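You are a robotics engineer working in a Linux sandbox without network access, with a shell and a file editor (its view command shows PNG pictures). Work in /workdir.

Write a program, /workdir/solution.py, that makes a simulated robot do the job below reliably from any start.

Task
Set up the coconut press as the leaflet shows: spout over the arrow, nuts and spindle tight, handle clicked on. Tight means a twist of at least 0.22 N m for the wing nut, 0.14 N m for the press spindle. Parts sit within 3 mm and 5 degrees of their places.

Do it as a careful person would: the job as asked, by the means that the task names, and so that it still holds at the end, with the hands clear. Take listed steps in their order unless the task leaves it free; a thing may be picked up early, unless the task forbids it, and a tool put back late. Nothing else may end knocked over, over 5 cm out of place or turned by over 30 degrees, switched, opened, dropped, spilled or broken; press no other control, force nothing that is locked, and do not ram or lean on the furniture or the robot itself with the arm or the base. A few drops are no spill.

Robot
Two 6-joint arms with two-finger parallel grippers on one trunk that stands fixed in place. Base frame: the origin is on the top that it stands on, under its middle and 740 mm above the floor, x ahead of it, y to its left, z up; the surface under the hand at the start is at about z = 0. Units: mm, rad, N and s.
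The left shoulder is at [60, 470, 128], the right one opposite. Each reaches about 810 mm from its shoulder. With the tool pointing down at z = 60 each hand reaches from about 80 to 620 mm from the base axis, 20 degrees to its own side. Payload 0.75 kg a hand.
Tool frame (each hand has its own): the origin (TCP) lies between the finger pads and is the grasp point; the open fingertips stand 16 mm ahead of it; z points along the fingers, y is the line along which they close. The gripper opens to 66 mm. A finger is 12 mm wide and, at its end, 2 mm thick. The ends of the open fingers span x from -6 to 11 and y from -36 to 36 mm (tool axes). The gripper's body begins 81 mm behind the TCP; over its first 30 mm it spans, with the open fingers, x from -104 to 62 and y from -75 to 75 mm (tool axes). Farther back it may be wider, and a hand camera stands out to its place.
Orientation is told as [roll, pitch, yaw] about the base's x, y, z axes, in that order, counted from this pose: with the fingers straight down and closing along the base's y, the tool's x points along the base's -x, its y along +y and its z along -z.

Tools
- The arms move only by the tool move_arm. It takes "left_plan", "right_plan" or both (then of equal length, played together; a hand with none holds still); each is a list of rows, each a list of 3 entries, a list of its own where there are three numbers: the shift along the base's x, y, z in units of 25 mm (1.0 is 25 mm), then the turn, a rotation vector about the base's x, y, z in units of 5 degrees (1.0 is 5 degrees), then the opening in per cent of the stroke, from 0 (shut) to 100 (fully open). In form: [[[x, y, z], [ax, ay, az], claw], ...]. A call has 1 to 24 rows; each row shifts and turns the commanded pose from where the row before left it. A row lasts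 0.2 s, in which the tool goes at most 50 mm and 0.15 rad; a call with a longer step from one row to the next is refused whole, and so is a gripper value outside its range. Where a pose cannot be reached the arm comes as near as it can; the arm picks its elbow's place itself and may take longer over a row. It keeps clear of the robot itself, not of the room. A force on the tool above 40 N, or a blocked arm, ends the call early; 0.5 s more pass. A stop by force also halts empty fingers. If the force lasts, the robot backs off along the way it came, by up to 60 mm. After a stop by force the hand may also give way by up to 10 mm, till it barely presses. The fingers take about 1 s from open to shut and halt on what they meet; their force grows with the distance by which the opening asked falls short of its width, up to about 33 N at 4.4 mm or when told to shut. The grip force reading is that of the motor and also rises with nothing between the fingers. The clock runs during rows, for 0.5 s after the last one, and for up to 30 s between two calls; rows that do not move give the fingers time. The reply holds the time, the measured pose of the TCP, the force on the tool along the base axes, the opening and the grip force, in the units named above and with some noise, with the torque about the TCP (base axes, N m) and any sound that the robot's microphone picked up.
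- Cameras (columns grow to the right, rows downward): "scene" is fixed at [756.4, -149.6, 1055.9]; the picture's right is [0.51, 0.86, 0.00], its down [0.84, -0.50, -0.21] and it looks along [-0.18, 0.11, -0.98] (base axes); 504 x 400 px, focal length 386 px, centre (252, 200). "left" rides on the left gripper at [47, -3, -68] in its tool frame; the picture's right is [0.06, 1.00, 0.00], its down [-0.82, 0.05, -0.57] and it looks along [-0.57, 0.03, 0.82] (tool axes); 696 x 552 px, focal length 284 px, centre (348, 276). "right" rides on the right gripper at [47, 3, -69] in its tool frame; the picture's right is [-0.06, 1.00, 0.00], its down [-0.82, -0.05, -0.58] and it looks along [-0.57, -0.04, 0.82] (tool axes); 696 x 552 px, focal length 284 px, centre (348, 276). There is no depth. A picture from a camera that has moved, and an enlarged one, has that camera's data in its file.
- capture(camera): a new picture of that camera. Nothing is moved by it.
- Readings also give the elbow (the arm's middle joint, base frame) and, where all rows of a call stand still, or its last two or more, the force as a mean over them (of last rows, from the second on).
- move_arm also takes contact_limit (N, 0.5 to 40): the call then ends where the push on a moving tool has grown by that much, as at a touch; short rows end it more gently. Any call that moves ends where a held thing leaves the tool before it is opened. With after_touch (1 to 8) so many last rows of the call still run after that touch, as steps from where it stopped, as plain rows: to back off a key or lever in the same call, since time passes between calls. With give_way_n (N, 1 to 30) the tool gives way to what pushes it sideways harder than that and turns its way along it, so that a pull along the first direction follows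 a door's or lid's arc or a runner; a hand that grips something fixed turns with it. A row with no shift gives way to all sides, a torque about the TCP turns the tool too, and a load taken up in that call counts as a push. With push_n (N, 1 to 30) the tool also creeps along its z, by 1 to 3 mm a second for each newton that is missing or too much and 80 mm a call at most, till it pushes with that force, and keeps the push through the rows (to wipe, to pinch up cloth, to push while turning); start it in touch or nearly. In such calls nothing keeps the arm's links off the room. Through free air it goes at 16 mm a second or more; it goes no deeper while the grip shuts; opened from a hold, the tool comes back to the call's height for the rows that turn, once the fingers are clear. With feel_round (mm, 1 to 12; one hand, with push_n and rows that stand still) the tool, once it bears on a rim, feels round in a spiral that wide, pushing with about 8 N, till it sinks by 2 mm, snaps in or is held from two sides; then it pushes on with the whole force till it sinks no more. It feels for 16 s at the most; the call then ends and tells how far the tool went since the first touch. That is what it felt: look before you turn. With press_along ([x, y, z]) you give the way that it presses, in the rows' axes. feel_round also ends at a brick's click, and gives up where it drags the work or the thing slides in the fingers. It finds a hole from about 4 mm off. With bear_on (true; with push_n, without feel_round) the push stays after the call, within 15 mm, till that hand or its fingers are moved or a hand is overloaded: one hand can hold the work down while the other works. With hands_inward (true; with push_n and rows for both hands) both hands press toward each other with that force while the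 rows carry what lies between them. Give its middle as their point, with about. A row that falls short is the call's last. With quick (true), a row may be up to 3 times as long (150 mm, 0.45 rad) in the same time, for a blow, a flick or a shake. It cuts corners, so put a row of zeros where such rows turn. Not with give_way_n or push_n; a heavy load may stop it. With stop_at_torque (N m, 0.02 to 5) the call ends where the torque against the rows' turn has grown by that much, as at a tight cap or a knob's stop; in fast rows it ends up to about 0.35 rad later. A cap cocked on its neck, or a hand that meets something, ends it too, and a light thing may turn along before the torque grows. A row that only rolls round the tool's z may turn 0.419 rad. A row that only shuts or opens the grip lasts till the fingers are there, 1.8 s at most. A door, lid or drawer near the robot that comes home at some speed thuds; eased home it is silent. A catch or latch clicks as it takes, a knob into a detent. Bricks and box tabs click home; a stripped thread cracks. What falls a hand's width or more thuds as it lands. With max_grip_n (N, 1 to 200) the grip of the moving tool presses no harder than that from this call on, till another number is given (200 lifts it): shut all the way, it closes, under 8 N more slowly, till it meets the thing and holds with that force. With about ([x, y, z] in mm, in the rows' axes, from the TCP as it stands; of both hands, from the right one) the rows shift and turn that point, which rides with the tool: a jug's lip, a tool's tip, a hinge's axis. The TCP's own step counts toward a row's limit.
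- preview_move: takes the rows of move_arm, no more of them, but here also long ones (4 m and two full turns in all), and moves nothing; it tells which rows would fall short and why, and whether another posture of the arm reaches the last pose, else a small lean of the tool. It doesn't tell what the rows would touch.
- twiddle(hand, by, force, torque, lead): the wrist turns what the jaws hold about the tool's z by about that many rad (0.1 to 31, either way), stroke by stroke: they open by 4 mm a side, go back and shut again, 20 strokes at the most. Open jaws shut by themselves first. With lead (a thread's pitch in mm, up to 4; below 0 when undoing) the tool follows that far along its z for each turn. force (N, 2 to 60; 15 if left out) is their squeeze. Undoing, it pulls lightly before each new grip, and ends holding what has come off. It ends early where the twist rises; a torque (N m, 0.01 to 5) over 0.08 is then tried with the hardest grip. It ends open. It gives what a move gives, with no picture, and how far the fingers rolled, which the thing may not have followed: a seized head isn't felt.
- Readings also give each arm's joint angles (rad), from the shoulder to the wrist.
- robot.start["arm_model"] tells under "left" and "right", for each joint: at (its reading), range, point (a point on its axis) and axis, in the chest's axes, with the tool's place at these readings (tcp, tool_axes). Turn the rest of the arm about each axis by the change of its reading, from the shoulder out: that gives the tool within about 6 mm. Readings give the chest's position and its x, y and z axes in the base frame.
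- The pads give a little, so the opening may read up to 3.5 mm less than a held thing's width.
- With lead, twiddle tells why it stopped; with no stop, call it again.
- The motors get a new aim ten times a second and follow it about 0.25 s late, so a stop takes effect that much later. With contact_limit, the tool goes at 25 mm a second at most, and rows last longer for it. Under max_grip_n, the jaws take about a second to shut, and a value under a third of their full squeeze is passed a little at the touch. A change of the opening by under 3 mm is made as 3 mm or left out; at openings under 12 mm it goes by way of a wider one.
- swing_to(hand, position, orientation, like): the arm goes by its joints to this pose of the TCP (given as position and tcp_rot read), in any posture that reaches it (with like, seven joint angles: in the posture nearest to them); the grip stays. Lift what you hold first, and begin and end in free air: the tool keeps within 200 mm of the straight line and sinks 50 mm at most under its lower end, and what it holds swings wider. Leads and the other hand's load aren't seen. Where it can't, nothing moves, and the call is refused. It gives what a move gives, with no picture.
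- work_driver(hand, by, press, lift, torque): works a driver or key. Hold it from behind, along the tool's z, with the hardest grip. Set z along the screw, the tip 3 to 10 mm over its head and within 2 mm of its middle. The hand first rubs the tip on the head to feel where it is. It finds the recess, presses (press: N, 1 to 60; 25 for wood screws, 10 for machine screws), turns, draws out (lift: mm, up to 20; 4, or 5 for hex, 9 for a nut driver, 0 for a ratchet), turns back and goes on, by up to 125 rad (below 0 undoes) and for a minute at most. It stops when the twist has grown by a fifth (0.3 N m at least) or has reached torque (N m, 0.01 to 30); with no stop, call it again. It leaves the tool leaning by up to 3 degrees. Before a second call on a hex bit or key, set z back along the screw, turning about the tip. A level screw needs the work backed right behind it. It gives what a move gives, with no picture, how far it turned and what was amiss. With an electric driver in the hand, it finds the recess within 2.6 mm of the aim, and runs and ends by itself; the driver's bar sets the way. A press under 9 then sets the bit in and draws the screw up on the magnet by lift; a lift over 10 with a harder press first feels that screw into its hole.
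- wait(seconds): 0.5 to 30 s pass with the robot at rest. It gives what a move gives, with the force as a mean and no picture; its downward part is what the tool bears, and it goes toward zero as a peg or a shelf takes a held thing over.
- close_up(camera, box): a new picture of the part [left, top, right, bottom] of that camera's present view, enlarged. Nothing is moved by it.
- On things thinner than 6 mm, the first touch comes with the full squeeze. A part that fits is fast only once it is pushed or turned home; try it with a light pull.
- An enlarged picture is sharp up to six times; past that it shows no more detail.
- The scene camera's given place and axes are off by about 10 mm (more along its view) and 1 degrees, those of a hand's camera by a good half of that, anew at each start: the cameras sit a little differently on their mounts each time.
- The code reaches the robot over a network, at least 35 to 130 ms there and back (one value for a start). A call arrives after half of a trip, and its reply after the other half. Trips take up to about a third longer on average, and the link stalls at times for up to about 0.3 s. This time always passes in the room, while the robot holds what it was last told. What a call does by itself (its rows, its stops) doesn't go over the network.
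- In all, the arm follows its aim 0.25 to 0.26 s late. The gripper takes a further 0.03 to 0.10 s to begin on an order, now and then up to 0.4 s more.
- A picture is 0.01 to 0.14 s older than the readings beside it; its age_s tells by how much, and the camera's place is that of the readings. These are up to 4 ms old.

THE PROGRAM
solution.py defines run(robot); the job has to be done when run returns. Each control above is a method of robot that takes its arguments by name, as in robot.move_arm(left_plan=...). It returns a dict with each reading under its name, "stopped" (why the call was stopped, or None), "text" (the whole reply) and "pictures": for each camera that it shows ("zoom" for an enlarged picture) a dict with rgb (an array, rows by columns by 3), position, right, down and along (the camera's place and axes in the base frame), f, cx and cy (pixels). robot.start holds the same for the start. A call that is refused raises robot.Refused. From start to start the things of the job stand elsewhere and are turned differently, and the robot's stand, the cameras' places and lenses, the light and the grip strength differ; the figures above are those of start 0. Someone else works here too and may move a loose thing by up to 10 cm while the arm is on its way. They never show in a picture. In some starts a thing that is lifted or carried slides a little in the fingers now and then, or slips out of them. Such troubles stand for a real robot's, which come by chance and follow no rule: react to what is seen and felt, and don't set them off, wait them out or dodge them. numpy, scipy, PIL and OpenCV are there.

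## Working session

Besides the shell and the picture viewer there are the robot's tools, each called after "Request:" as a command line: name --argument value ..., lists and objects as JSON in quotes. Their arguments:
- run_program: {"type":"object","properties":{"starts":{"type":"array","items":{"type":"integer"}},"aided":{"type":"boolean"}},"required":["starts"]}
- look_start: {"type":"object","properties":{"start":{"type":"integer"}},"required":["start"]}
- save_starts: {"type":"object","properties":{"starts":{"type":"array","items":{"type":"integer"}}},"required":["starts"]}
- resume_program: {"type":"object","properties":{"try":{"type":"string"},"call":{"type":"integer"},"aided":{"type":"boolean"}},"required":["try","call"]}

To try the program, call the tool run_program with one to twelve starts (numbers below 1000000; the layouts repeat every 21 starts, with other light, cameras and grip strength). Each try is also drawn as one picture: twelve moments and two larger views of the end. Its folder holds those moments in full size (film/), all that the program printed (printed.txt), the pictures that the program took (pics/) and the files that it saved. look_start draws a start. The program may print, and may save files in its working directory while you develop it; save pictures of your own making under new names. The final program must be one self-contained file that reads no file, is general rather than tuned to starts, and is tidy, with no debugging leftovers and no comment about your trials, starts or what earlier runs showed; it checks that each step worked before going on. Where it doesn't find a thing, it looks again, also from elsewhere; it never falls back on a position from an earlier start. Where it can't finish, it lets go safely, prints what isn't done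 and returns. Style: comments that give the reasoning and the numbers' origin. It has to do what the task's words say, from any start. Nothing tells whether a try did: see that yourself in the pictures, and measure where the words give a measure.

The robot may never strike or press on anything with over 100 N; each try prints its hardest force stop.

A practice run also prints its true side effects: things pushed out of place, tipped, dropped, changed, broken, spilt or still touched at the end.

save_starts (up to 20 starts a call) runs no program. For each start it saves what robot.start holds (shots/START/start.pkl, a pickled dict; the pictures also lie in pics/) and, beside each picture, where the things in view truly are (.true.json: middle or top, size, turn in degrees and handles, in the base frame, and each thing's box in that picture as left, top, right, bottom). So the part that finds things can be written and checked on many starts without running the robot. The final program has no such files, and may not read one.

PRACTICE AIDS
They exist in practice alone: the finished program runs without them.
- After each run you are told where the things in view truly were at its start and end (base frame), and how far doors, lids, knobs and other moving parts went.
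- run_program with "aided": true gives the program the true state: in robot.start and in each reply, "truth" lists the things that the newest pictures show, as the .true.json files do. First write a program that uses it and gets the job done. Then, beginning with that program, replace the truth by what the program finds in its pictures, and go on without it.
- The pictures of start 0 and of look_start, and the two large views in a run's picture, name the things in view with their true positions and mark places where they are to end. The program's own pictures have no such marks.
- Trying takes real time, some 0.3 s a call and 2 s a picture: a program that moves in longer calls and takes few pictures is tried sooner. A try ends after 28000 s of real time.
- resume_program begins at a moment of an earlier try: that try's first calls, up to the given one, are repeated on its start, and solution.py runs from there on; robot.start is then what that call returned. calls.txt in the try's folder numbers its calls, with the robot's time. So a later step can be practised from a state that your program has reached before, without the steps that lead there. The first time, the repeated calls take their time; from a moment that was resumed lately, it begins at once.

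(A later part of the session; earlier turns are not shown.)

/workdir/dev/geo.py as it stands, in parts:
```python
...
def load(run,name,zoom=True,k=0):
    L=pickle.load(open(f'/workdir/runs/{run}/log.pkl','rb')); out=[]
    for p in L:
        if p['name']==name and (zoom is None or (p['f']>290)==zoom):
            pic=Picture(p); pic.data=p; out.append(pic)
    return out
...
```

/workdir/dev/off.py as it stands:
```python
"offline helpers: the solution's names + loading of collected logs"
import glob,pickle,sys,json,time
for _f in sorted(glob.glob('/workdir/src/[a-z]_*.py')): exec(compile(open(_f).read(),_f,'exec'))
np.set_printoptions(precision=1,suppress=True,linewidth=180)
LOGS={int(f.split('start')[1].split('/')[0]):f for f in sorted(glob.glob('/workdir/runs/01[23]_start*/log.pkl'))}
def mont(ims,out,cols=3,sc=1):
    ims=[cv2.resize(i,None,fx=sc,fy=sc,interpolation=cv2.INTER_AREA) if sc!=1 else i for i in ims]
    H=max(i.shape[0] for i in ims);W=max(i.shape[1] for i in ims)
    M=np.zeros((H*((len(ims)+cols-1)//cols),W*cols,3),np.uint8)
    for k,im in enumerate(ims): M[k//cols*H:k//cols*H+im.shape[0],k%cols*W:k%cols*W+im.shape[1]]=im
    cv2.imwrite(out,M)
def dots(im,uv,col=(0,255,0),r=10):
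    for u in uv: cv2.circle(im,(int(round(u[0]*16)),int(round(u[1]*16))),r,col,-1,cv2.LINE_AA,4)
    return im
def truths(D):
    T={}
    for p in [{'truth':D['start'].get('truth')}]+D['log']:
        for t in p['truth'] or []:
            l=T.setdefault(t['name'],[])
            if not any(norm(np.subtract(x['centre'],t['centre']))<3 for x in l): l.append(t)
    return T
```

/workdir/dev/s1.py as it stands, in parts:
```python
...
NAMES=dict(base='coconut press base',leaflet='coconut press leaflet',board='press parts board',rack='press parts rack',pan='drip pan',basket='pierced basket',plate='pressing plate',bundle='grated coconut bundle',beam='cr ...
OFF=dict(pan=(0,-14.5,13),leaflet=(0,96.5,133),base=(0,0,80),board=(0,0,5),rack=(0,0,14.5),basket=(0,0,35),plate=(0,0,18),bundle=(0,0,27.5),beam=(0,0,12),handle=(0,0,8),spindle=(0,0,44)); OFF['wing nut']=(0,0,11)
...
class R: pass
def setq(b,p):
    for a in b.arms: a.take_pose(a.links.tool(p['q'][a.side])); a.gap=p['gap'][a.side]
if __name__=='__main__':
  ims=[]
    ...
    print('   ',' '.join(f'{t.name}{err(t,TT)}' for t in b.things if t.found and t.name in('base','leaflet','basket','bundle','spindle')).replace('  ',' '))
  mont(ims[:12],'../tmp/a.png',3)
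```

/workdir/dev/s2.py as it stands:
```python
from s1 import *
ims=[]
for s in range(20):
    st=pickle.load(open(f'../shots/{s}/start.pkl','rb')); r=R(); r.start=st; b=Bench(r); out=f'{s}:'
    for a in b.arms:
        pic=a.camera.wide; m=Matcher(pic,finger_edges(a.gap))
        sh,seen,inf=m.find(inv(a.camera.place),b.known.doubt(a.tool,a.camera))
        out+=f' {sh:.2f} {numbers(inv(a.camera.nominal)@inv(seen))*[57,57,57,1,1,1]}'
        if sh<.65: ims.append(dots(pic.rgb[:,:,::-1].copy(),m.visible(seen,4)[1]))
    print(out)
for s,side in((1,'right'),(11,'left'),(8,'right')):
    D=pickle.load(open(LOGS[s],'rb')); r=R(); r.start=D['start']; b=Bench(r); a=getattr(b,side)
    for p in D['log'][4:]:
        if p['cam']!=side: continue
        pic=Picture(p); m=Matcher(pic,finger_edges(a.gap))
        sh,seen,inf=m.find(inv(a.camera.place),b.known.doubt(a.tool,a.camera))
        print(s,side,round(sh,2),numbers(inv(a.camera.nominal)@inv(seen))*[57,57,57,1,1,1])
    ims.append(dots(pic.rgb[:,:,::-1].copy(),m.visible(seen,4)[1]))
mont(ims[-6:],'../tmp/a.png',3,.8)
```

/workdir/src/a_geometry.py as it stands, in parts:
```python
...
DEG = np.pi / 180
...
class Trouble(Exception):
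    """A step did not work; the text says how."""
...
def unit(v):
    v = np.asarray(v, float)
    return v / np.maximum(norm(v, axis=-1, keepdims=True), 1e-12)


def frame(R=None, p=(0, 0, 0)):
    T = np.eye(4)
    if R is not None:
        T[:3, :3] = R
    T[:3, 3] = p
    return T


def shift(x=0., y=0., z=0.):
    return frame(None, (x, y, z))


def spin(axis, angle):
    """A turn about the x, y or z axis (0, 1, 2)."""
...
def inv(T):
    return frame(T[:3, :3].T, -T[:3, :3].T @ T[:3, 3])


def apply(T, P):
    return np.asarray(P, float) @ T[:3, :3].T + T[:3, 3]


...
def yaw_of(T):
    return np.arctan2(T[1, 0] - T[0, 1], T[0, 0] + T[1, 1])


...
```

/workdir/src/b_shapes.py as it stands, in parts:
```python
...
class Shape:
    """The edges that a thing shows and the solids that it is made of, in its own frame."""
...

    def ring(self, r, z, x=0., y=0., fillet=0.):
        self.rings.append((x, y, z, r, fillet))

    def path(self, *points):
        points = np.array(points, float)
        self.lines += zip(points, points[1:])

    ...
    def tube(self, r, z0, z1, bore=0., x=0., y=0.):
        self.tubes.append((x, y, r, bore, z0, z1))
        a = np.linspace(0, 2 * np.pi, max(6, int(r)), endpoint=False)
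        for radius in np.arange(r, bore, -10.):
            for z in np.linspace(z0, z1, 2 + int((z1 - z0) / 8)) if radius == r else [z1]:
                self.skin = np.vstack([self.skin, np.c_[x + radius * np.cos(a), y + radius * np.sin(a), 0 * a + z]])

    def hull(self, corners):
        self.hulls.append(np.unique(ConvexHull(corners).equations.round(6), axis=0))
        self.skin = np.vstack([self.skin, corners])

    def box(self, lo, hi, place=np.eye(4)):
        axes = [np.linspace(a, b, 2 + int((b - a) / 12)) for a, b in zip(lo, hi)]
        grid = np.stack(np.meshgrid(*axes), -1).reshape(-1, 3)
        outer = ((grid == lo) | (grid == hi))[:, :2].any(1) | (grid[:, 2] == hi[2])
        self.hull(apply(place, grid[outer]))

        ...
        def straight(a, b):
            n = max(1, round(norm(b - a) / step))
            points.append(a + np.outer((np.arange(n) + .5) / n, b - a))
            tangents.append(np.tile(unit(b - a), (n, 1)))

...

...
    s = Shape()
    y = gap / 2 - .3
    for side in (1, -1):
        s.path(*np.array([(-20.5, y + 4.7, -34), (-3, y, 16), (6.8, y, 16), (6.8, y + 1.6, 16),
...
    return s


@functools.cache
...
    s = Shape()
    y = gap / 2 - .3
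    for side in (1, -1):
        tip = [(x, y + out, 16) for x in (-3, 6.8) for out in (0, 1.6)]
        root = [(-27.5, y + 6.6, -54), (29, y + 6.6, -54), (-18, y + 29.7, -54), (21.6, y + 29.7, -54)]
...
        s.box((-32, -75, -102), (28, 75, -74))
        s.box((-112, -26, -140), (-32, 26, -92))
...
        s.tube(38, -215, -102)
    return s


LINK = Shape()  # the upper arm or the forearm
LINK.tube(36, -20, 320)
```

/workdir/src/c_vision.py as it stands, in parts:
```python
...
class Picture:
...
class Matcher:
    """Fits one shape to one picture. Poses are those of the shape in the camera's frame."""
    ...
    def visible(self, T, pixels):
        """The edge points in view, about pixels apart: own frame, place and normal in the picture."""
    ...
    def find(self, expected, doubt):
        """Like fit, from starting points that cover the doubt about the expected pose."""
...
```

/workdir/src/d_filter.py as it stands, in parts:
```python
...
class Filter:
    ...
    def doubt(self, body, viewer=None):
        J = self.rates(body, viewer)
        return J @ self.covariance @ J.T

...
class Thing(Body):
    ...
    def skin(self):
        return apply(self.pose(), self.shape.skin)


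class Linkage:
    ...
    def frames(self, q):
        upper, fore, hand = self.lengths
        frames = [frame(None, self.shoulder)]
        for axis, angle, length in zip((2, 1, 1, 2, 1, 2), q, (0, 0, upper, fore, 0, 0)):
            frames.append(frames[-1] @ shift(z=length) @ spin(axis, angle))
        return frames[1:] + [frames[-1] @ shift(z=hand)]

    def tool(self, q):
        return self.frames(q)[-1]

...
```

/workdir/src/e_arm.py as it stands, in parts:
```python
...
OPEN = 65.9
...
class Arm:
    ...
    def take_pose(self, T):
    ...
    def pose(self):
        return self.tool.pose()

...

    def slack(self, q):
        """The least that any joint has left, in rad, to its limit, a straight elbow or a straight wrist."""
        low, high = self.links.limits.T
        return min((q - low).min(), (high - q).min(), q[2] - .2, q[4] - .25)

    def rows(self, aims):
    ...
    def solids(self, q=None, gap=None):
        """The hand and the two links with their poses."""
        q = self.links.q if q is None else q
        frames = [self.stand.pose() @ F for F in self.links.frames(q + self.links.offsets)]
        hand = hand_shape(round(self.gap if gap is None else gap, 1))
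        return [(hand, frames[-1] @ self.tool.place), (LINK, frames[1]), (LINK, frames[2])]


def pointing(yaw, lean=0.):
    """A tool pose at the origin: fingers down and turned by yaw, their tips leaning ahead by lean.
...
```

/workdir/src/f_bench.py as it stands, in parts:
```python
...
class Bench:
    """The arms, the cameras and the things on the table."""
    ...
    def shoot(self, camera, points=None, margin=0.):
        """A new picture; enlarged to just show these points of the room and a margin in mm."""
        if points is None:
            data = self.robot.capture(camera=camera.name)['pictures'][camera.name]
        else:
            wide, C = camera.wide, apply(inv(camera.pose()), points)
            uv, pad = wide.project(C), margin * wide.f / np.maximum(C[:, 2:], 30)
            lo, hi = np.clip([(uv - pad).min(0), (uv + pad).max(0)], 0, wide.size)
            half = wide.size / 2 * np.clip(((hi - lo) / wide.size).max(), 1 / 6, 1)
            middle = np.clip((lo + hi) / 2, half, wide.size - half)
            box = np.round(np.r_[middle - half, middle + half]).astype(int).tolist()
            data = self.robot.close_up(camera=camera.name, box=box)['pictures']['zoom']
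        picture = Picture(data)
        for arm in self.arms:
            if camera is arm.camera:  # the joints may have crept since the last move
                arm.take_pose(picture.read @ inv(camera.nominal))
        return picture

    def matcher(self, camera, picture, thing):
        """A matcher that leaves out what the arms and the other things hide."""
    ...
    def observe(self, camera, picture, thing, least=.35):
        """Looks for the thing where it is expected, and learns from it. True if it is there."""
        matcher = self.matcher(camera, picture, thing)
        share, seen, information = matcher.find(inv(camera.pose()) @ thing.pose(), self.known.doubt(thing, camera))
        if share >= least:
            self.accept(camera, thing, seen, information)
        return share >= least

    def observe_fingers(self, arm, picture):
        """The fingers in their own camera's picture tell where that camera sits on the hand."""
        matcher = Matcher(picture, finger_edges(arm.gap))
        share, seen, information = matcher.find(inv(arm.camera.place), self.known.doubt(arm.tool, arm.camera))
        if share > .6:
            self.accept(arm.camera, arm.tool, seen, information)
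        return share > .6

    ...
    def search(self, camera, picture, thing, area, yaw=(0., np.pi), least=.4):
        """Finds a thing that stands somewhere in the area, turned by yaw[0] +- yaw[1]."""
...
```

View /workdir/tmp/a.png

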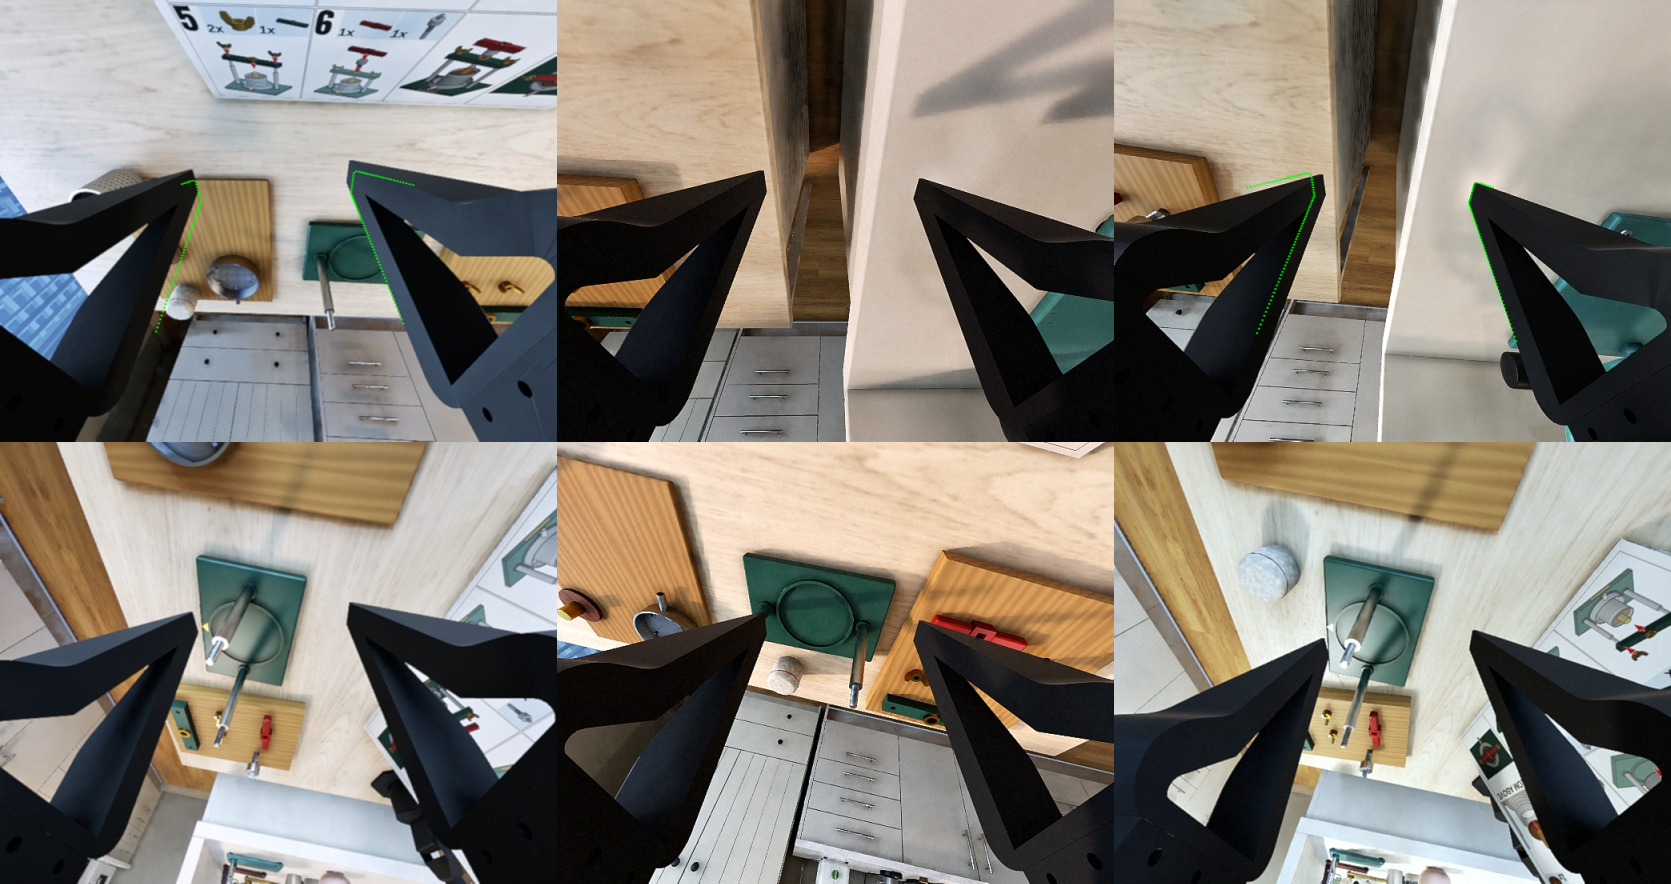

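```bash
cd /workdir && python - <<'E'
import re
p='src/b_shapes.py'; s=open(p).read()
a=s.index('@functools.cache\ndef hand_shape'); b=s.index('LINK = Shape()')
s=s[:a]+'''def finger_edges(gap):
    """Those edges of the fingers that the hand's own camera sees, in the tool frame."""
    s = Shape()
    y = gap / 2 - .3
    for side in (1, -1):
        s.path(*np.array([(-20.5, y + 4.7, -34), (-3, y, 16), (6.8, y, 16), (6.8, y + 1.6, 16),
                          (11.9, y + 11.2, -8)]) * (1, side, 1))
    return s


@functools.cache
def hand_shape(gap, fingers_only=False):
    """The hand's solids in the tool frame."""
    s = Shape()
    y = gap / 2 - .3
    for side in (1, -1):
        tip = [(x, y + out, 16) for x in (-3, 6.8) for out in (0, 1.6)]
        root = [(-27.5, y + 6.6, -54), (29, y + 6.6, -54), (-18, y + 29.7, -54), (21.6, y + 29.7, -54)]
        s.hull(np.array(tip + root) * (1, side, 1))
        s.hull(np.array([(x, y + out, z) for x in (-24, 24) for out in (8, 32) for z in (-28, -74)]) * (1, side, 1))
    if not fingers_only:
        s.box((-32, -75, -102), (28, 75, -74))
        s.box((-112, -26, -140), (-32, 26, -92))
        s.box((28, -12, -100), (62, 12, -62))
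        s.tube(38, -215, -102)
    return s


'''+s[b:]
open(p,'w').write(s)
p='src/f_bench.py'; s=open(p).read()
s=s.replace('''            solids = arm.solids()[:1] if camera is arm.camera else arm.solids()
            screens += [(shape, view @ T, -.7 if camera is arm.camera else -4.) for shape, T in solids]
''','''            if camera is arm.camera:
                screens.append((hand_shape(round(arm.gap, 1), True), view @ arm.pose(), -.7))
            else:
                screens += [(shape, view @ T, -4.) for shape, T in arm.solids()]
''').replace("Matcher(picture, hand_shape(round(arm.gap, 1)))","Matcher(picture, finger_edges(arm.gap))")
open(p,'w').write(s)
E
cd dev && sed -i 's/hand_shape(round(a.gap,1))/finger_edges(a.gap)/g' s2.py && python s2.py
```

```text
0: 0.91 [-0.   0.1  0.1 -3.9  5.1  0.4] 0.91 [-0.2  0.1 -0.7  5.2  0.   4. ]
1: 0.92 [-0.2  0.3  0.3 -3.   3.2 13.2] 0.88 [-0.   0.   0.   3.3  7.7 -1.4]
2: 0.87 [-0.   0.  -0.5 -0.3  3.8 -8.5] 0.93 [-0.2 -0.1 -0.2  0.6 -4.5  4.5]
3: 0.89 [ 0.1  0.1 -0.  -1.1 -2.5 -6.7] 0.91 [-0.  -0.1 -0.1  2.1  0.2  2.1]
4: 0.89 [ 0.1  0.3 -0.6  4.5 -4.9 12.6] 0.90 [-0.   0.1  0.6  3.9 -0.3 -5.1]
5: 0.90 [-0.1  0.5  0.   3.8  0.3 -2.7] 0.88 [ 0.  -0.2 -0.1 -1.1 -3.1 -6. ]
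6: 0.90 [ 0.  -0.1 -0.2  1.5  3.4 -0.8] 0.89 [ 0.1 -0.1  0.   5.8  4.3  8.7]
7: 0.93 [ 0.1  0.1 -0.5  4.4 -3.7 -5.9] 0.86 [ 0.2 -0.1  0.6 -2.8 -2.  -1.6]
8: 0.91 [-0.1 -0.1 -0.4 -3.4  2.   3.5] 0.89 [ 0.1  0.1 -0.1 -2.8 -4.1 -7.6]
9: 0.87 [-0.1  0.2 -0.1  4.6 -2.   0.1] 0.88 [ 0.2  0.1  0.3  0.2  2.1 -0.6]
10: 0.93 [-0.   0.1  0.4 -4.9 -0.6  2.6] 0.88 [ 0.2 -0.1  0.2 -3.8 -2.   4.4]
11: 0.93 [ 0.   0.1  0.2 -2.4  3.5 -3.3] 0.89 [ 0.1 -0.4 -0.1  0.5 -0.8  7.4]
12: 0.91 [-0.   0.   0.2  5.   0.6 -3.9] 0.90 [-0.1  0.   0.2  6.8  1.8  8.5]
13: 0.92 [ 0.1  0.1 -0.3  2.1  5.5  8.9] 0.91 [-0.2  0.2  0.3  7.1  6.1  9.1]
14: 0.94 [-0.  -0.   0.1  2.4  2.5  6.2] 0.87 [  0.2   0.    0.6  -1.5  -1.9 -18.9]
15: 0.89 [ -0.   -0.1  -0.3  -1.8   6.7 -13.5] 0.84 [ 0.3 -0.  -0.2  7.2 -4.1 -4.6]
16: 0.91 [ 0.3 -0.1 -0.  -2.9  2.5 -3.5] 0.90 [-0.1 -0.1 -0.2 -0.9 -3.3  4.7]
17: 0.81 [-0.   0.3  0.8 -0.2  0.1  1.1] 0.89 [-0.  -0.1  0.1  1.6 -5.1  4.6]
18: 0.88 [-0.3  0.3  0.3  4.7 -0.4  4.4] 0.91 [-0.1 -0.3 -0.2 -5.2 -0.8  3.5]
19: 0.93 [-0.1 -0.   0.  -1.8  2.1 -5.7] 0.89 [-0.2 -0.1  0.4  0.4  0.5 12.6]
1 right 0.9 [-0.   0.1  0.1  3.1  7.5 -1.1]
1 right 0.85 [ 0.   0.1  0.1  3.1  7.8 -1.5]
1 right 0.9 [ 0.   0.1  0.   3.1  7.6 -1. ]
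11 left 0.92 [ 0.   0.1  0.2 -2.3  3.4 -3.2]
11 left 0.93 [ 0.   0.1  0.3 -2.3  3.5 -3.3]
11 left 0.88 [ 0.   0.1  0.2 -2.4  3.4 -3.2]
8 right 0.92 [ 0.1  0.  -0.1 -2.8 -4.2 -7.4]
8 right 0.92 [ 0.1  0.  -0.  -2.8 -4.2 -7.5]
8 right 0.9 [ 0.1 -0.  -0.  -2.7 -4.2 -7.4]
```

```bash
cd /workdir/dev && cat > s3.py <<'E'
from s1 import *
ims=[]
for s in [int(a) for a in sys.argv[1:]]:
    D=pickle.load(open(LOGS[s],'rb')); TT=truths(D); r=R(); r.start=D['start']; b=Bench(r); L=D['log']; setq(b,L[0])
    P={p['name']:Picture(p) for p in L[:4]}; Q=(np.pi/2,.4)
    for thing,pic,area,yaw in [(b.base,'mid',(430,640,-100,180),Q),(b.rack,'left',(480,620,200,410),Q),(b.board,'right',(480,620,-400,-190),Q)]:
        b.search(b.scene,P[pic],thing,area,yaw,least=.15)
    for p in L[4:]:
        a=b.left if p['cam']=='left' else b.right; setq(b,p); pic=Picture(p); a.take_pose(pic.read@inv(a.camera.nominal))
        b.observe_fingers(a,pic); m=b.matcher(a.camera,pic,b.base); ex=inv(a.camera.pose())@b.base.pose()
        sh,seen,inf=m.find(ex,b.known.doubt(b.base,a.camera))
        im=pic.rgb[:,:,::-1].copy(); dots(im,m.visible(ex,4)[1],(0,0,255)); dots(im,m.visible(seen,4)[1]); ims.append(im)
        ok=b.observe(a.camera,pic,b.base); print(s,p['cam'],round(sh,2),a.links.offsets/DEG)
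mont(ims[:6],'../tmp/a.png',3,.8)
E
python s3.py 12
```

```text
12 left 0.72 [ 0.2 -0.2  0.3 -1.2  0.1 -0.1]
12 left 0.7 [ 0.4 -0.1  0.2 -1.3  0.1  0.1]
12 left 0.7 [ 0.4 -0.1  0.3 -1.2  0.   0.1]
12 right 0.7 [ 0.3 -0.2  0.  -0.4 -0.8 -0.8]
12 right 0.68 [ 0.3 -0.3  0.4 -0.4 -1.4 -1.2]
12 right 0.68 [ 0.2 -0.1  0.3 -0.4 -1.5 -1.3]
```

View /workdir/tmp/a.png

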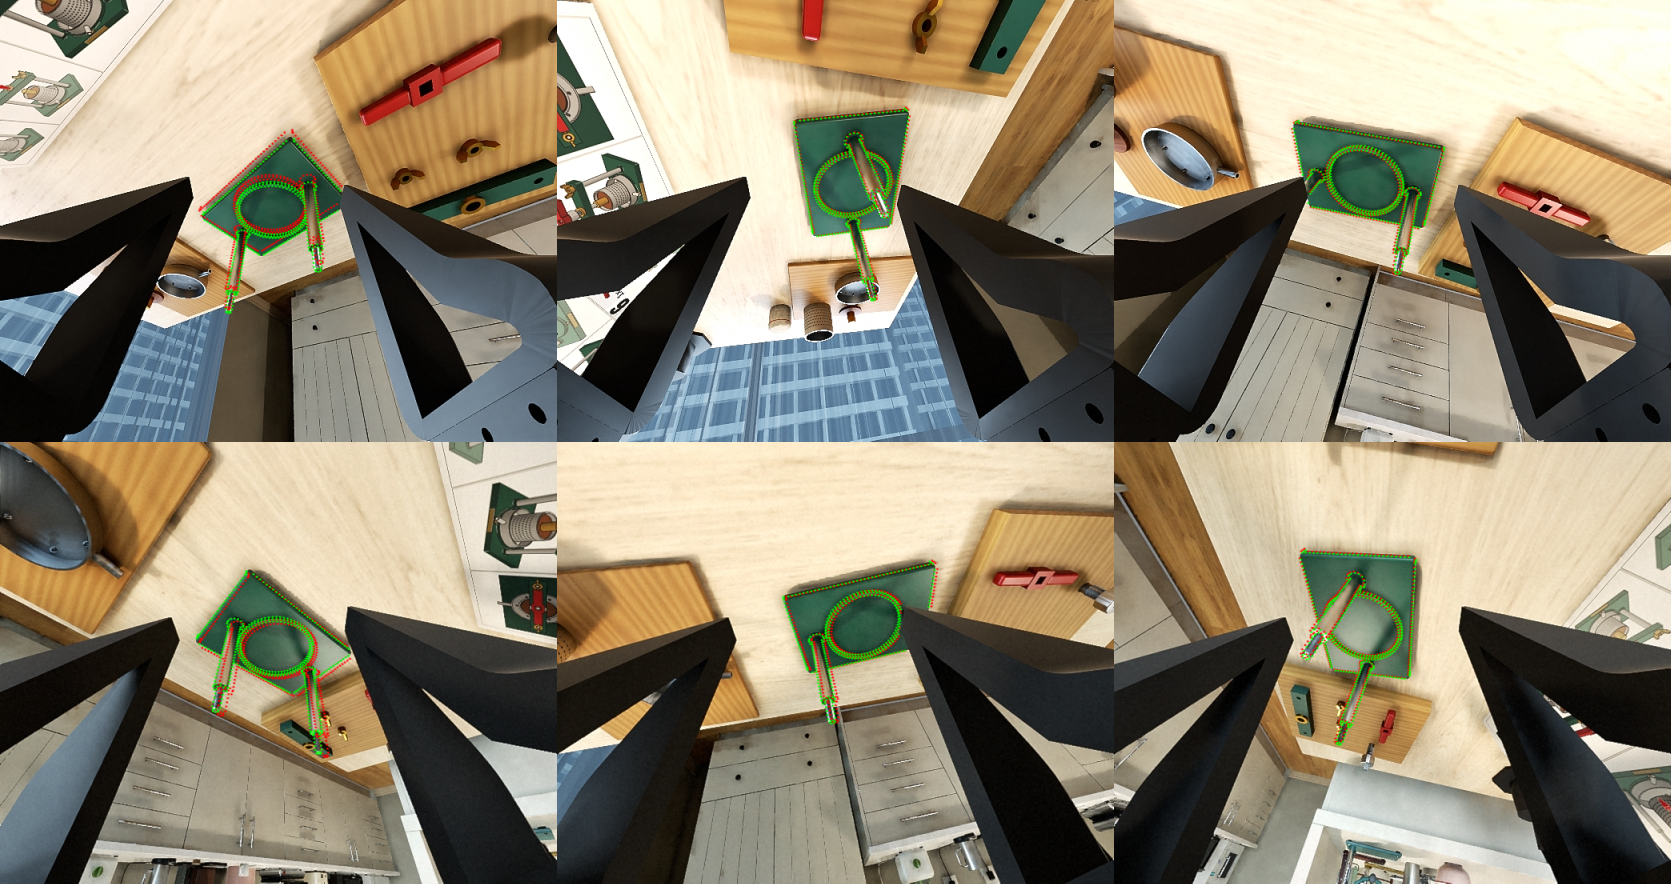

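```bash
cd /workdir && python - <<'E'
p='src/b_shapes.py'; s=open(p).read()
a=s.index('@functools.cache\ndef hand_shape')
s=s[:a]+'''@functools.cache
def finger_shape(gap):
    s = Shape()
    y = gap / 2 - .3
    for side in (1, -1):
        tip = [(x, y + out, 16) for x in (-3, 6.8) for out in (0, 1.6)]
        root = [(-27.5, y + 6.6, -54), (29, y + 6.6, -54), (-18, y + 29.7, -54), (21.6, y + 29.7, -54)]
        s.hull(np.array(tip + root) * (1, side, 1))
        s.hull(np.array([(x, y + out, z) for x in (-24, 24) for out in (8, 32) for z in (-28, -74)]) * (1, side, 1))
    return s


HAND = Shape()  # in the tool frame: the rail, the bracket behind it, the camera and the wrist
HAND.box((-32, -75, -102), (28, 75, -74))
HAND.box((-112, -26, -140), (-32, 26, -92))
HAND.box((28, -12, -100), (62, 12, -62))
HAND.tube(38, -215, -102)
LINK = Shape()  # the upper arm or the forearm
LINK.tube(36, -20, 320)


def apart(a, A, b, B, far=40.):
    """The distance, up to far, between the shapes a and b at the poses A and B."""
    (low_a, high_a), (low_b, high_b) = a.bounds, b.bounds
    middles = apply(A, low_a + high_a) + A[:3, 3] - apply(B, low_b + high_b) - B[:3, 3]
    if norm(middles) > norm(high_a - low_a) + norm(high_b - low_b) + 2 * far:
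        return far
    least = far
    for shape, T, other in ((a, inv(A) @ B, b), (b, inv(B) @ A, a)):
        P = apply(T, other.skin)
        P = P[((P > shape.bounds[0] - least) & (P < shape.bounds[1] + least)).all(1)]
        if len(P):
            least = min(least, shape.distance(P).min())
    return least


'''
s=s.replace('''    def ring(self, r, z, x=0.''','''    @functools.cached_property
    def bounds(self):
        return self.skin.min(0), self.skin.max(0)

    def ring(self, r, z, x=0.''')
open(p,'w').write(s)
p='src/f_bench.py'; s=open(p).read()
s=s.replace("hand_shape(round(arm.gap, 1), True)","finger_shape(round(arm.gap, 1))")
open(p,'w').write(s)
p='src/e_arm.py'; s=open(p).read()
s=s.replace('''        """The hand and the two links with their poses."""''','''        """The fingers, the hand and the two links with their poses."""''')
s=s.replace('''        hand = hand_shape(round(self.gap if gap is None else gap, 1))
        return [(hand, frames[-1] @ self.tool.place), (LINK, frames[1]), (LINK, frames[2])]''','''        fingers, T = finger_shape(round(self.gap if gap is None else gap, 1)), frames[-1] @ self.tool.place
        return [(fingers, T), (HAND, T), (LINK, frames[1]), (LINK, frames[2])]''')
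s=s.replace('''    def slack(self, q):
        """The least that any joint has left, in rad, to its limit, a straight elbow or a straight wrist."""
        low, high = self.links.limits.T
        return min((q - low).min(), (high - q).min(), q[2] - .2, q[4] - .25)
''','''    def pose_at(self, q):
        return self.stand.pose() @ self.links.tool(q + self.links.offsets) @ self.tool.place

    def slack(self, q):
        """The least that any joint has left, in rad, to its limit, a straight elbow or a straight wrist."""
        low, high = self.links.limits.T
        return min((q - low).min(), (high - q).min(), q[2] - .2, q[4] - .25)

    def raised(self, T, z):
        """The pose T lifted to at least the height z, and drawn toward the shoulder till it is in reach."""
        T = shift(z=max(z - T[2, 3], 0)) @ T
        wrist = apply(T, (0, 0, -self.links.lengths[2])) - apply(self.stand.pose(), self.links.shoulder)
        over = norm(wrist[:2]) - np.sqrt(max((self.links.lengths[:2].sum() - 10) ** 2 - wrist[2] ** 2, 0))
        return shift(*-unit(wrist[:2]) * max(over, 0)) @ T
''')
open(p,'w').write(s)
E
cat > src/g_plan.py <<'E'
# ---------------------------------------------------------------- planning

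class Room:
    """What one arm has to keep clear of; moved gives other poses for some things, None for no pose."""

    def __init__(self, bench, arm, moved=None):
        poses = {thing: thing.pose() for thing in bench.things if thing.found and thing is not arm.held}
        self.arm, self.solids = arm, [(t.shape, T) for t, T in (poses | (moved or {})).items() if T is not None]
        self.solids += [solid for other in bench.arms if other is not arm for solid in other.solids()]

    def distance(self, shape, T):
        return min(apart(shape, T, *solid) for solid in self.solids)

    def clearance(self, q, gap=None, loaded=False):
        """The room round the arm. The fingers are known best, so they get 6 mm for free; the links lose 5."""
        solids = self.arm.solids(q, gap)
        if loaded:
            solids.append((self.arm.held.shape, solids[0][1] @ self.arm.held.place))
        return min(min(self.distance(shape, T), apply(T, shape.skin)[:, 2].min()) + bonus
                   for (shape, T), bonus in zip(solids, (6, 0, -5, -5, 6)))

    def strain(self, poses):
        """A cost for being near the end of the reach or of a joint in these poses; inf beyond them."""
        angles = [self.arm.angles(T) for T in poses]
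        slack = min(self.arm.slack(q) for q in angles)
        # With a slack of 0.15 the wrist can still go 6 mm farther out, for what a closer look shows.
        return 3 * max(.5 - slack, 0) + .1 * abs(angles[0][5]) if slack > .15 else np.inf

    def best(self, choices, gap, limit=np.inf):
        """Of the choices (cost, poses of the tool, anything) the cheapest that the arm can do, or None."""
        ranked = sorted(((cost + self.strain(poses), k) for k, (cost, poses, _) in enumerate(choices)))
        best = None
        for cost, k in ranked:
            if cost >= limit:
                break
            room = np.inf
            for T in choices[k][1]:
                room = min(room, self.clearance(self.arm.angles(T), gap)) if room > 7 else room
            cost += .1 * max(15 - room, 0)
            if room > 7 and cost < limit:
                limit, best = cost, (cost, choices[k][2])
        return best

    def route(self, goal):
        """Up, across and down to the goal, as low as leaves 22 mm: three paths of readings."""
        arm, start, routes = self.arm, self.arm.pose(), []
        loaded = arm.held is not None
        ends = [(T[:3, 3], self.clearance(arm.angles(T), loaded=loaded)) for T in (start, goal)]
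        for z in range(int(min(start[2, 3], goal[2, 3])), 380, 25):
            a, b = (T if z <= T[2, 3] else arm.raised(T, z) for T in (start, goal))
            qa, qb = arm.angles(a), arm.angles(b)
            legs = [arm.straight(a), list(np.linspace(qa, qb, 2 + int(np.abs(qb - qa).max() / .06))[1:]),
                    arm.straight(goal, b)]
            if min(arm.slack(q) for q in legs[0][1:] + legs[1] + legs[2]) < -.05:
                continue
            spare = np.inf
            for q in legs[0] + legs[1] + legs[2]:
                at = arm.pose_at(q)[:3, 3]
                # Near its ends the way can't have more room than they have.
                wanted = min(22., *(room - 2 + .1 * norm(at - p) for p, room in ends))
                spare = min(spare, self.clearance(q, loaded=loaded) - wanted)
                if spare < -12:
                    break
            routes.append((spare, legs))
            if spare >= 0:
                break
        spare, legs = max(routes, key=lambda r: r[0], default=(-np.inf, None))
        if spare < -12:
            raise Trouble(f'the {arm.side} arm finds no free way')
        return legs


class Hold:
    """The ways to grip a thing.

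    point: what comes between the pads, depth mm behind the fingers' ends. width: the thing's
    thickness there. play: how much wider the fingers come. closing: the turns about the point's
    vertical, with 0 for closing along y. round_by: the turns of all that about the thing's axis.
    """

    def __init__(self, point, depth, width, play, closing=(0,), round_by=(0,), leans=(0, 10, 20, 30, 40, -10, -20),
                 sideways=(0,), force=200):
        self.width, self.opening, self.force = width, min(width + play, OPEN), force
        # The pads' middle lies 2 mm along the tool's x. A lean to the side turns them off the
        # faces that they grip, so it costs most.
        self.grasps = sorted(
            ((abs(lean) / (40 if lean > 0 else 25) + abs(side) / 6,
              spin(2, a * DEG) @ shift(*point) @ spin(2, b * DEG) @ spin(0, side * DEG)
              @ pointing(0, lean * DEG) @ shift(-2, 0, depth - 16))
             for a in round_by for b in closing for lean in leans for side in sideways), key=lambda g: g[0])


HOLDS = {
    'pan': Hold((50.7, 0, 19), 7, 2.7, 15, (90, -90), [a for a in range(0, 360, 15) if abs(a - 270) > 20],
                sideways=(0, 5, -5, 10, -10)),
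    'basket': Hold((34.5, 0, 61), 9, 3, 15, (90, -90), sideways=(0, 5, -5, 10, -10)),
    # Soft food keeps a dent from about 7 N on.
    'bundle': Hold((0, 0, 42), 5, 57, 15, leans=(0, 10, 20, 30, 40, 50, 60), force=5),
    'plate': Hold((0, 0, 26), 10, 22.2, 18, leans=(0, 10, 20, 30, 40, 50)),
    'beam': Hold((0, 0, 11), 6, 30, 16, sideways=(0, 4, -4, 8, -8, 12, -12)),
    'wing nut': Hold((0, 0, 17), 8, 38, 14, (90,)),  # by the ends of its wings
    'spindle': Hold((0, 0, 66), 7, 31.5, 16),
    'handle': Hold((0, 0, 10), 5, 24, 16),
}


def twins(period):
    """The turns about its z that leave a thing as it is."""
    return [spin(2, a) for a in np.arange(0, 2 * np.pi - .01, period or 15 * DEG)]


def lifted(T, *heights):
    return [shift(z=z) @ T for z in heights]


def plan_transfer(bench, thing, lift, goals, rises, arms):
    """The arm and the grasp with which to lift the thing and lower it to one of the goals, or None."""
    hold, limit, plan = HOLDS[thing.name], np.inf, None
    for arm in arms:
        here, there = Room(bench, arm), Room(bench, arm, {thing: None})
        for cost, G in hold.grasps:
            if cost >= limit:
                break
            takes = [(cost, lifted(thing.pose() @ S @ G, 0, lift), S @ G) for S in twins(thing.period)]
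            puts = [(0., lifted(goal @ G, *rises), None) for goal in goals]
            least = min(there.strain(poses) for _, poses, _ in puts)
            take = least < np.inf and here.best(takes, hold.opening, limit - least)
            put = take and there.best(puts, hold.width + 10, limit - take[0])
            if put:
                limit, plan = take[0] + put[0], (arm, take[1])
    return plan


E
cat > dev/p1.py <<'E'
from s1 import *
def truebench(s):
    st=pickle.load(open(f'../shots/{s}/start.pkl','rb')); r=R(); r.start=st; b=Bench(r); TT={}
    for f in ('scene','left','right'):
        for x in json.load(open(f'../shots/{s}/pics/000_{f}.true.json'))['things']:
            l=TT.setdefault(x['name'],[])
            if not any(norm(np.subtract(x['centre'],y['centre']))<3 for y in l): l.append(x)
    for t in b.things:
        l=TT.get(NAMES[t.name]); k=1 if t is b.nuts[1] else 0
        if not l or len(l)<=k: continue
        x=l[k]; t.place=shift(*x['centre'])@spin(2,x['yaw']*DEG)@shift(*-np.array(OFF[t.name])); t.found=True
    if not b.rack.found: b.rack.place=b.beam.pose()@shift(20,100,-29); b.rack.found=True
    if not b.board.found: b.board.place=shift(530,-235 if s!=2 else -275,0)@spin(2,np.pi/2); b.board.found=True
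    for t,o in((b.nuts[0],(-85,-20,29)),(b.nuts[1],(-10,-20,29)),(b.spindle,(60,60,5)),(b.handle,(-50,80,29))): t.place=b.rack.pose()@shift(*o); t.found=True
    for a,y in zip(b.arms,(500,-500)): a.links.q=a.angles(shift(300,y,260)@pointing(0))
    return b
def desc(G):
    z=G[:3,2]; return f'{np.arcsin(-G[2,0])/DEG:.0f}/{np.arcsin(G[2,1])/DEG:.0f}'
if __name__=='__main__':
  Y=float(sys.argv[1])
  for s in [int(a) for a in sys.argv[2:]] or range(20):
    b=truebench(s); t0=time.time(); L=b.leaflet.pose()
    for y in np.arange(Y,-50,-5):
        B=shift(0,y,0)@spin(2,yaw_of(L)); B[0,3]=L[0,3]+(78-(y-L[1,3])*np.cos(yaw_of(L))*-1)
        if apart(b.base.shape,B,b.rack.shape,b.rack.pose())>8: break
    b.base.place=B; out=f'{s} P0 {B[:2,3]}'
    for t,seat,rises,lift in((b.pan,(0,0,18),(0,155),25),(b.basket,(0,0,21.5),(0,150),25),(b.bundle,(0,0,58),(0,115),25),(b.plate,(0,0,76.5),(0,95),25),(b.beam,(0,0,133),(0,40),20),(b.nuts[0],(72,0,158),(0,15),25),(b.nuts[1],(-72,0,158),(0,15),25),(b.spindle,(0,0,123),(0,60),35),(b.handle,(0,0,186),(0,30),25)):
        goal=B@shift(*seat); t1=time.time()
        p=plan_transfer(b,t,lift,[goal@S for S in twins(t.period if 'nut' not in t.name and t is not b.spindle else 0)],rises,b.arms)
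        out+=f' | {t.name[:4]} '+(f'{p[0].side[0]}{desc(p[1])}' if p else 'NONE'); t.place=goal@(shift(z=-36.5) if t is b.bundle else np.eye(4))
    print(out,round(time.time()-t0),flush=True)
E
cd dev && (python p1.py 10 0 1 2 3 4 5 8 9 11 17 > ../tmp/p10.txt & python p1.py 45 0 1 2 3 4 5 8 9 11 17 > ../tmp/p45.txt; wait); cat ../tmp/p10.txt ../tmp/p45.txt
```

```text
0 P0 [359.8  10. ] | pan r10/0 | bask r20/0 | bund r40/0 | plat r20/0 | beam l20/4 | wing l0/0 | wing l30/0 | spin l20/0 | hand NONE 3
1 P0 [351.5  10. ] | pan r10/0 | bask r20/0 | bund r20/0 | plat r20/0 | beam l30/4 | wing l10/0 | wing l30/0 | spin l20/0 | hand NONE 5
2 P0 [346.7  10. ] | pan NONE | bask r20/0 | bund r20/0 | plat r20/0 | beam l30/0 | wing l10/0 | wing l30/0 | spin l20/0 | hand NONE 4
3 P0 [385.  -5.] | pan r10/0 | bask r20/0 | bund r20/0 | plat r30/0 | beam l40/4 | wing l20/0 | wing l30/0 | spin l30/0 | hand NONE 4
4 P0 [357.9  10. ] | pan r10/0 | bask r20/0 | bund r20/0 | plat r20/0 | beam NONE | wing l10/0 | wing l30/0 | spin l20/0 | hand NONE 4
5 P0 [360.5  10. ] | pan NONE | bask r20/0 | bund r20/0 | plat r30/0 | beam l30/0 | wing l10/0 | wing l30/0 | spin l20/0 | hand NONE 3
8 P0 [343.5  10. ] | pan r10/0 | bask r20/0 | bund NONE | plat r20/0 | beam l20/0 | wing l0/0 | wing l30/0 | spin l20/0 | hand NONE 3
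9 P0 [361.8  10. ] | pan r10/0 | bask r20/0 | bund r20/0 | plat r30/0 | beam l30/0 | wing l10/0 | wing NONE | spin l20/0 | hand NONE 3
11 P0 [366.4  10. ] | pan NONE | bask r20/0 | bund NONE | plat r30/0 | beam l20/4 | wing l0/0 | wing l30/0 | spin l30/0 | hand NONE 3
17 P0 [377.7  10. ] | pan NONE | bask r30/0 | bund r20/0 | plat r30/0 | beam l30/4 | wing l10/0 | wing NONE | spin l30/0 | hand NONE 4
0 P0 [360.4  45. ] | pan NONE | bask r20/-5 | bund NONE | plat r30/0 | beam l20/4 | wing l0/0 | wing l20/0 | spin l20/0 | hand NONE 5
1 P0 [352.7  45. ] | pan NONE | bask r20/0 | bund r20/0 | plat r40/0 | beam l30/4 | wing l10/0 | wing l20/0 | spin l20/0 | hand NONE 6
2 P0 [346.1  45. ] | pan NONE | bask r20/0 | bund r20/0 | plat r30/0 | beam l30/0 | wing l10/0 | wing l20/0 | spin l10/0 | hand NONE 3
3 P0 [385.  -5.] | pan r10/0 | bask r20/0 | bund r20/0 | plat r30/0 | beam l40/4 | wing l20/0 | wing l30/0 | spin l30/0 | hand NONE 3
4 P0 [362.2  45. ] | pan NONE | bask r40/0 | bund NONE | plat r40/0 | beam NONE | wing l10/0 | wing l20/0 | spin l20/0 | hand NONE 6
5 P0 [362.3  45. ] | pan NONE | bask r20/-5 | bund NONE | plat r40/0 | beam l30/0 | wing l10/0 | wing l20/0 | spin l20/0 | hand NONE 3
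8 P0 [345.4  45. ] | pan r10/0 | bask r40/0 | bund NONE | plat r40/0 | beam l20/0 | wing l0/0 | wing l30/0 | spin l10/0 | hand NONE 5
9 P0 [361.2  45. ] | pan NONE | bask r20/-5 | bund NONE | plat r30/0 | beam l30/0 | wing l10/0 | wing l30/0 | spin l20/0 | hand NONE 6
11 P0 [367.  45.] | pan NONE | bask r20/-5 | bund NONE | plat r30/0 | beam l20/4 | wing l0/0 | wing l20/0 | spin l20/0 | hand NONE 6
17 P0 [377.1  45. ] | pan NONE | bask r30/-5 | bund NONE | plat r30/0 | beam l30/4 | wing l10/0 | wing l30/0 | spin l20/0 | hand NONE 6
```

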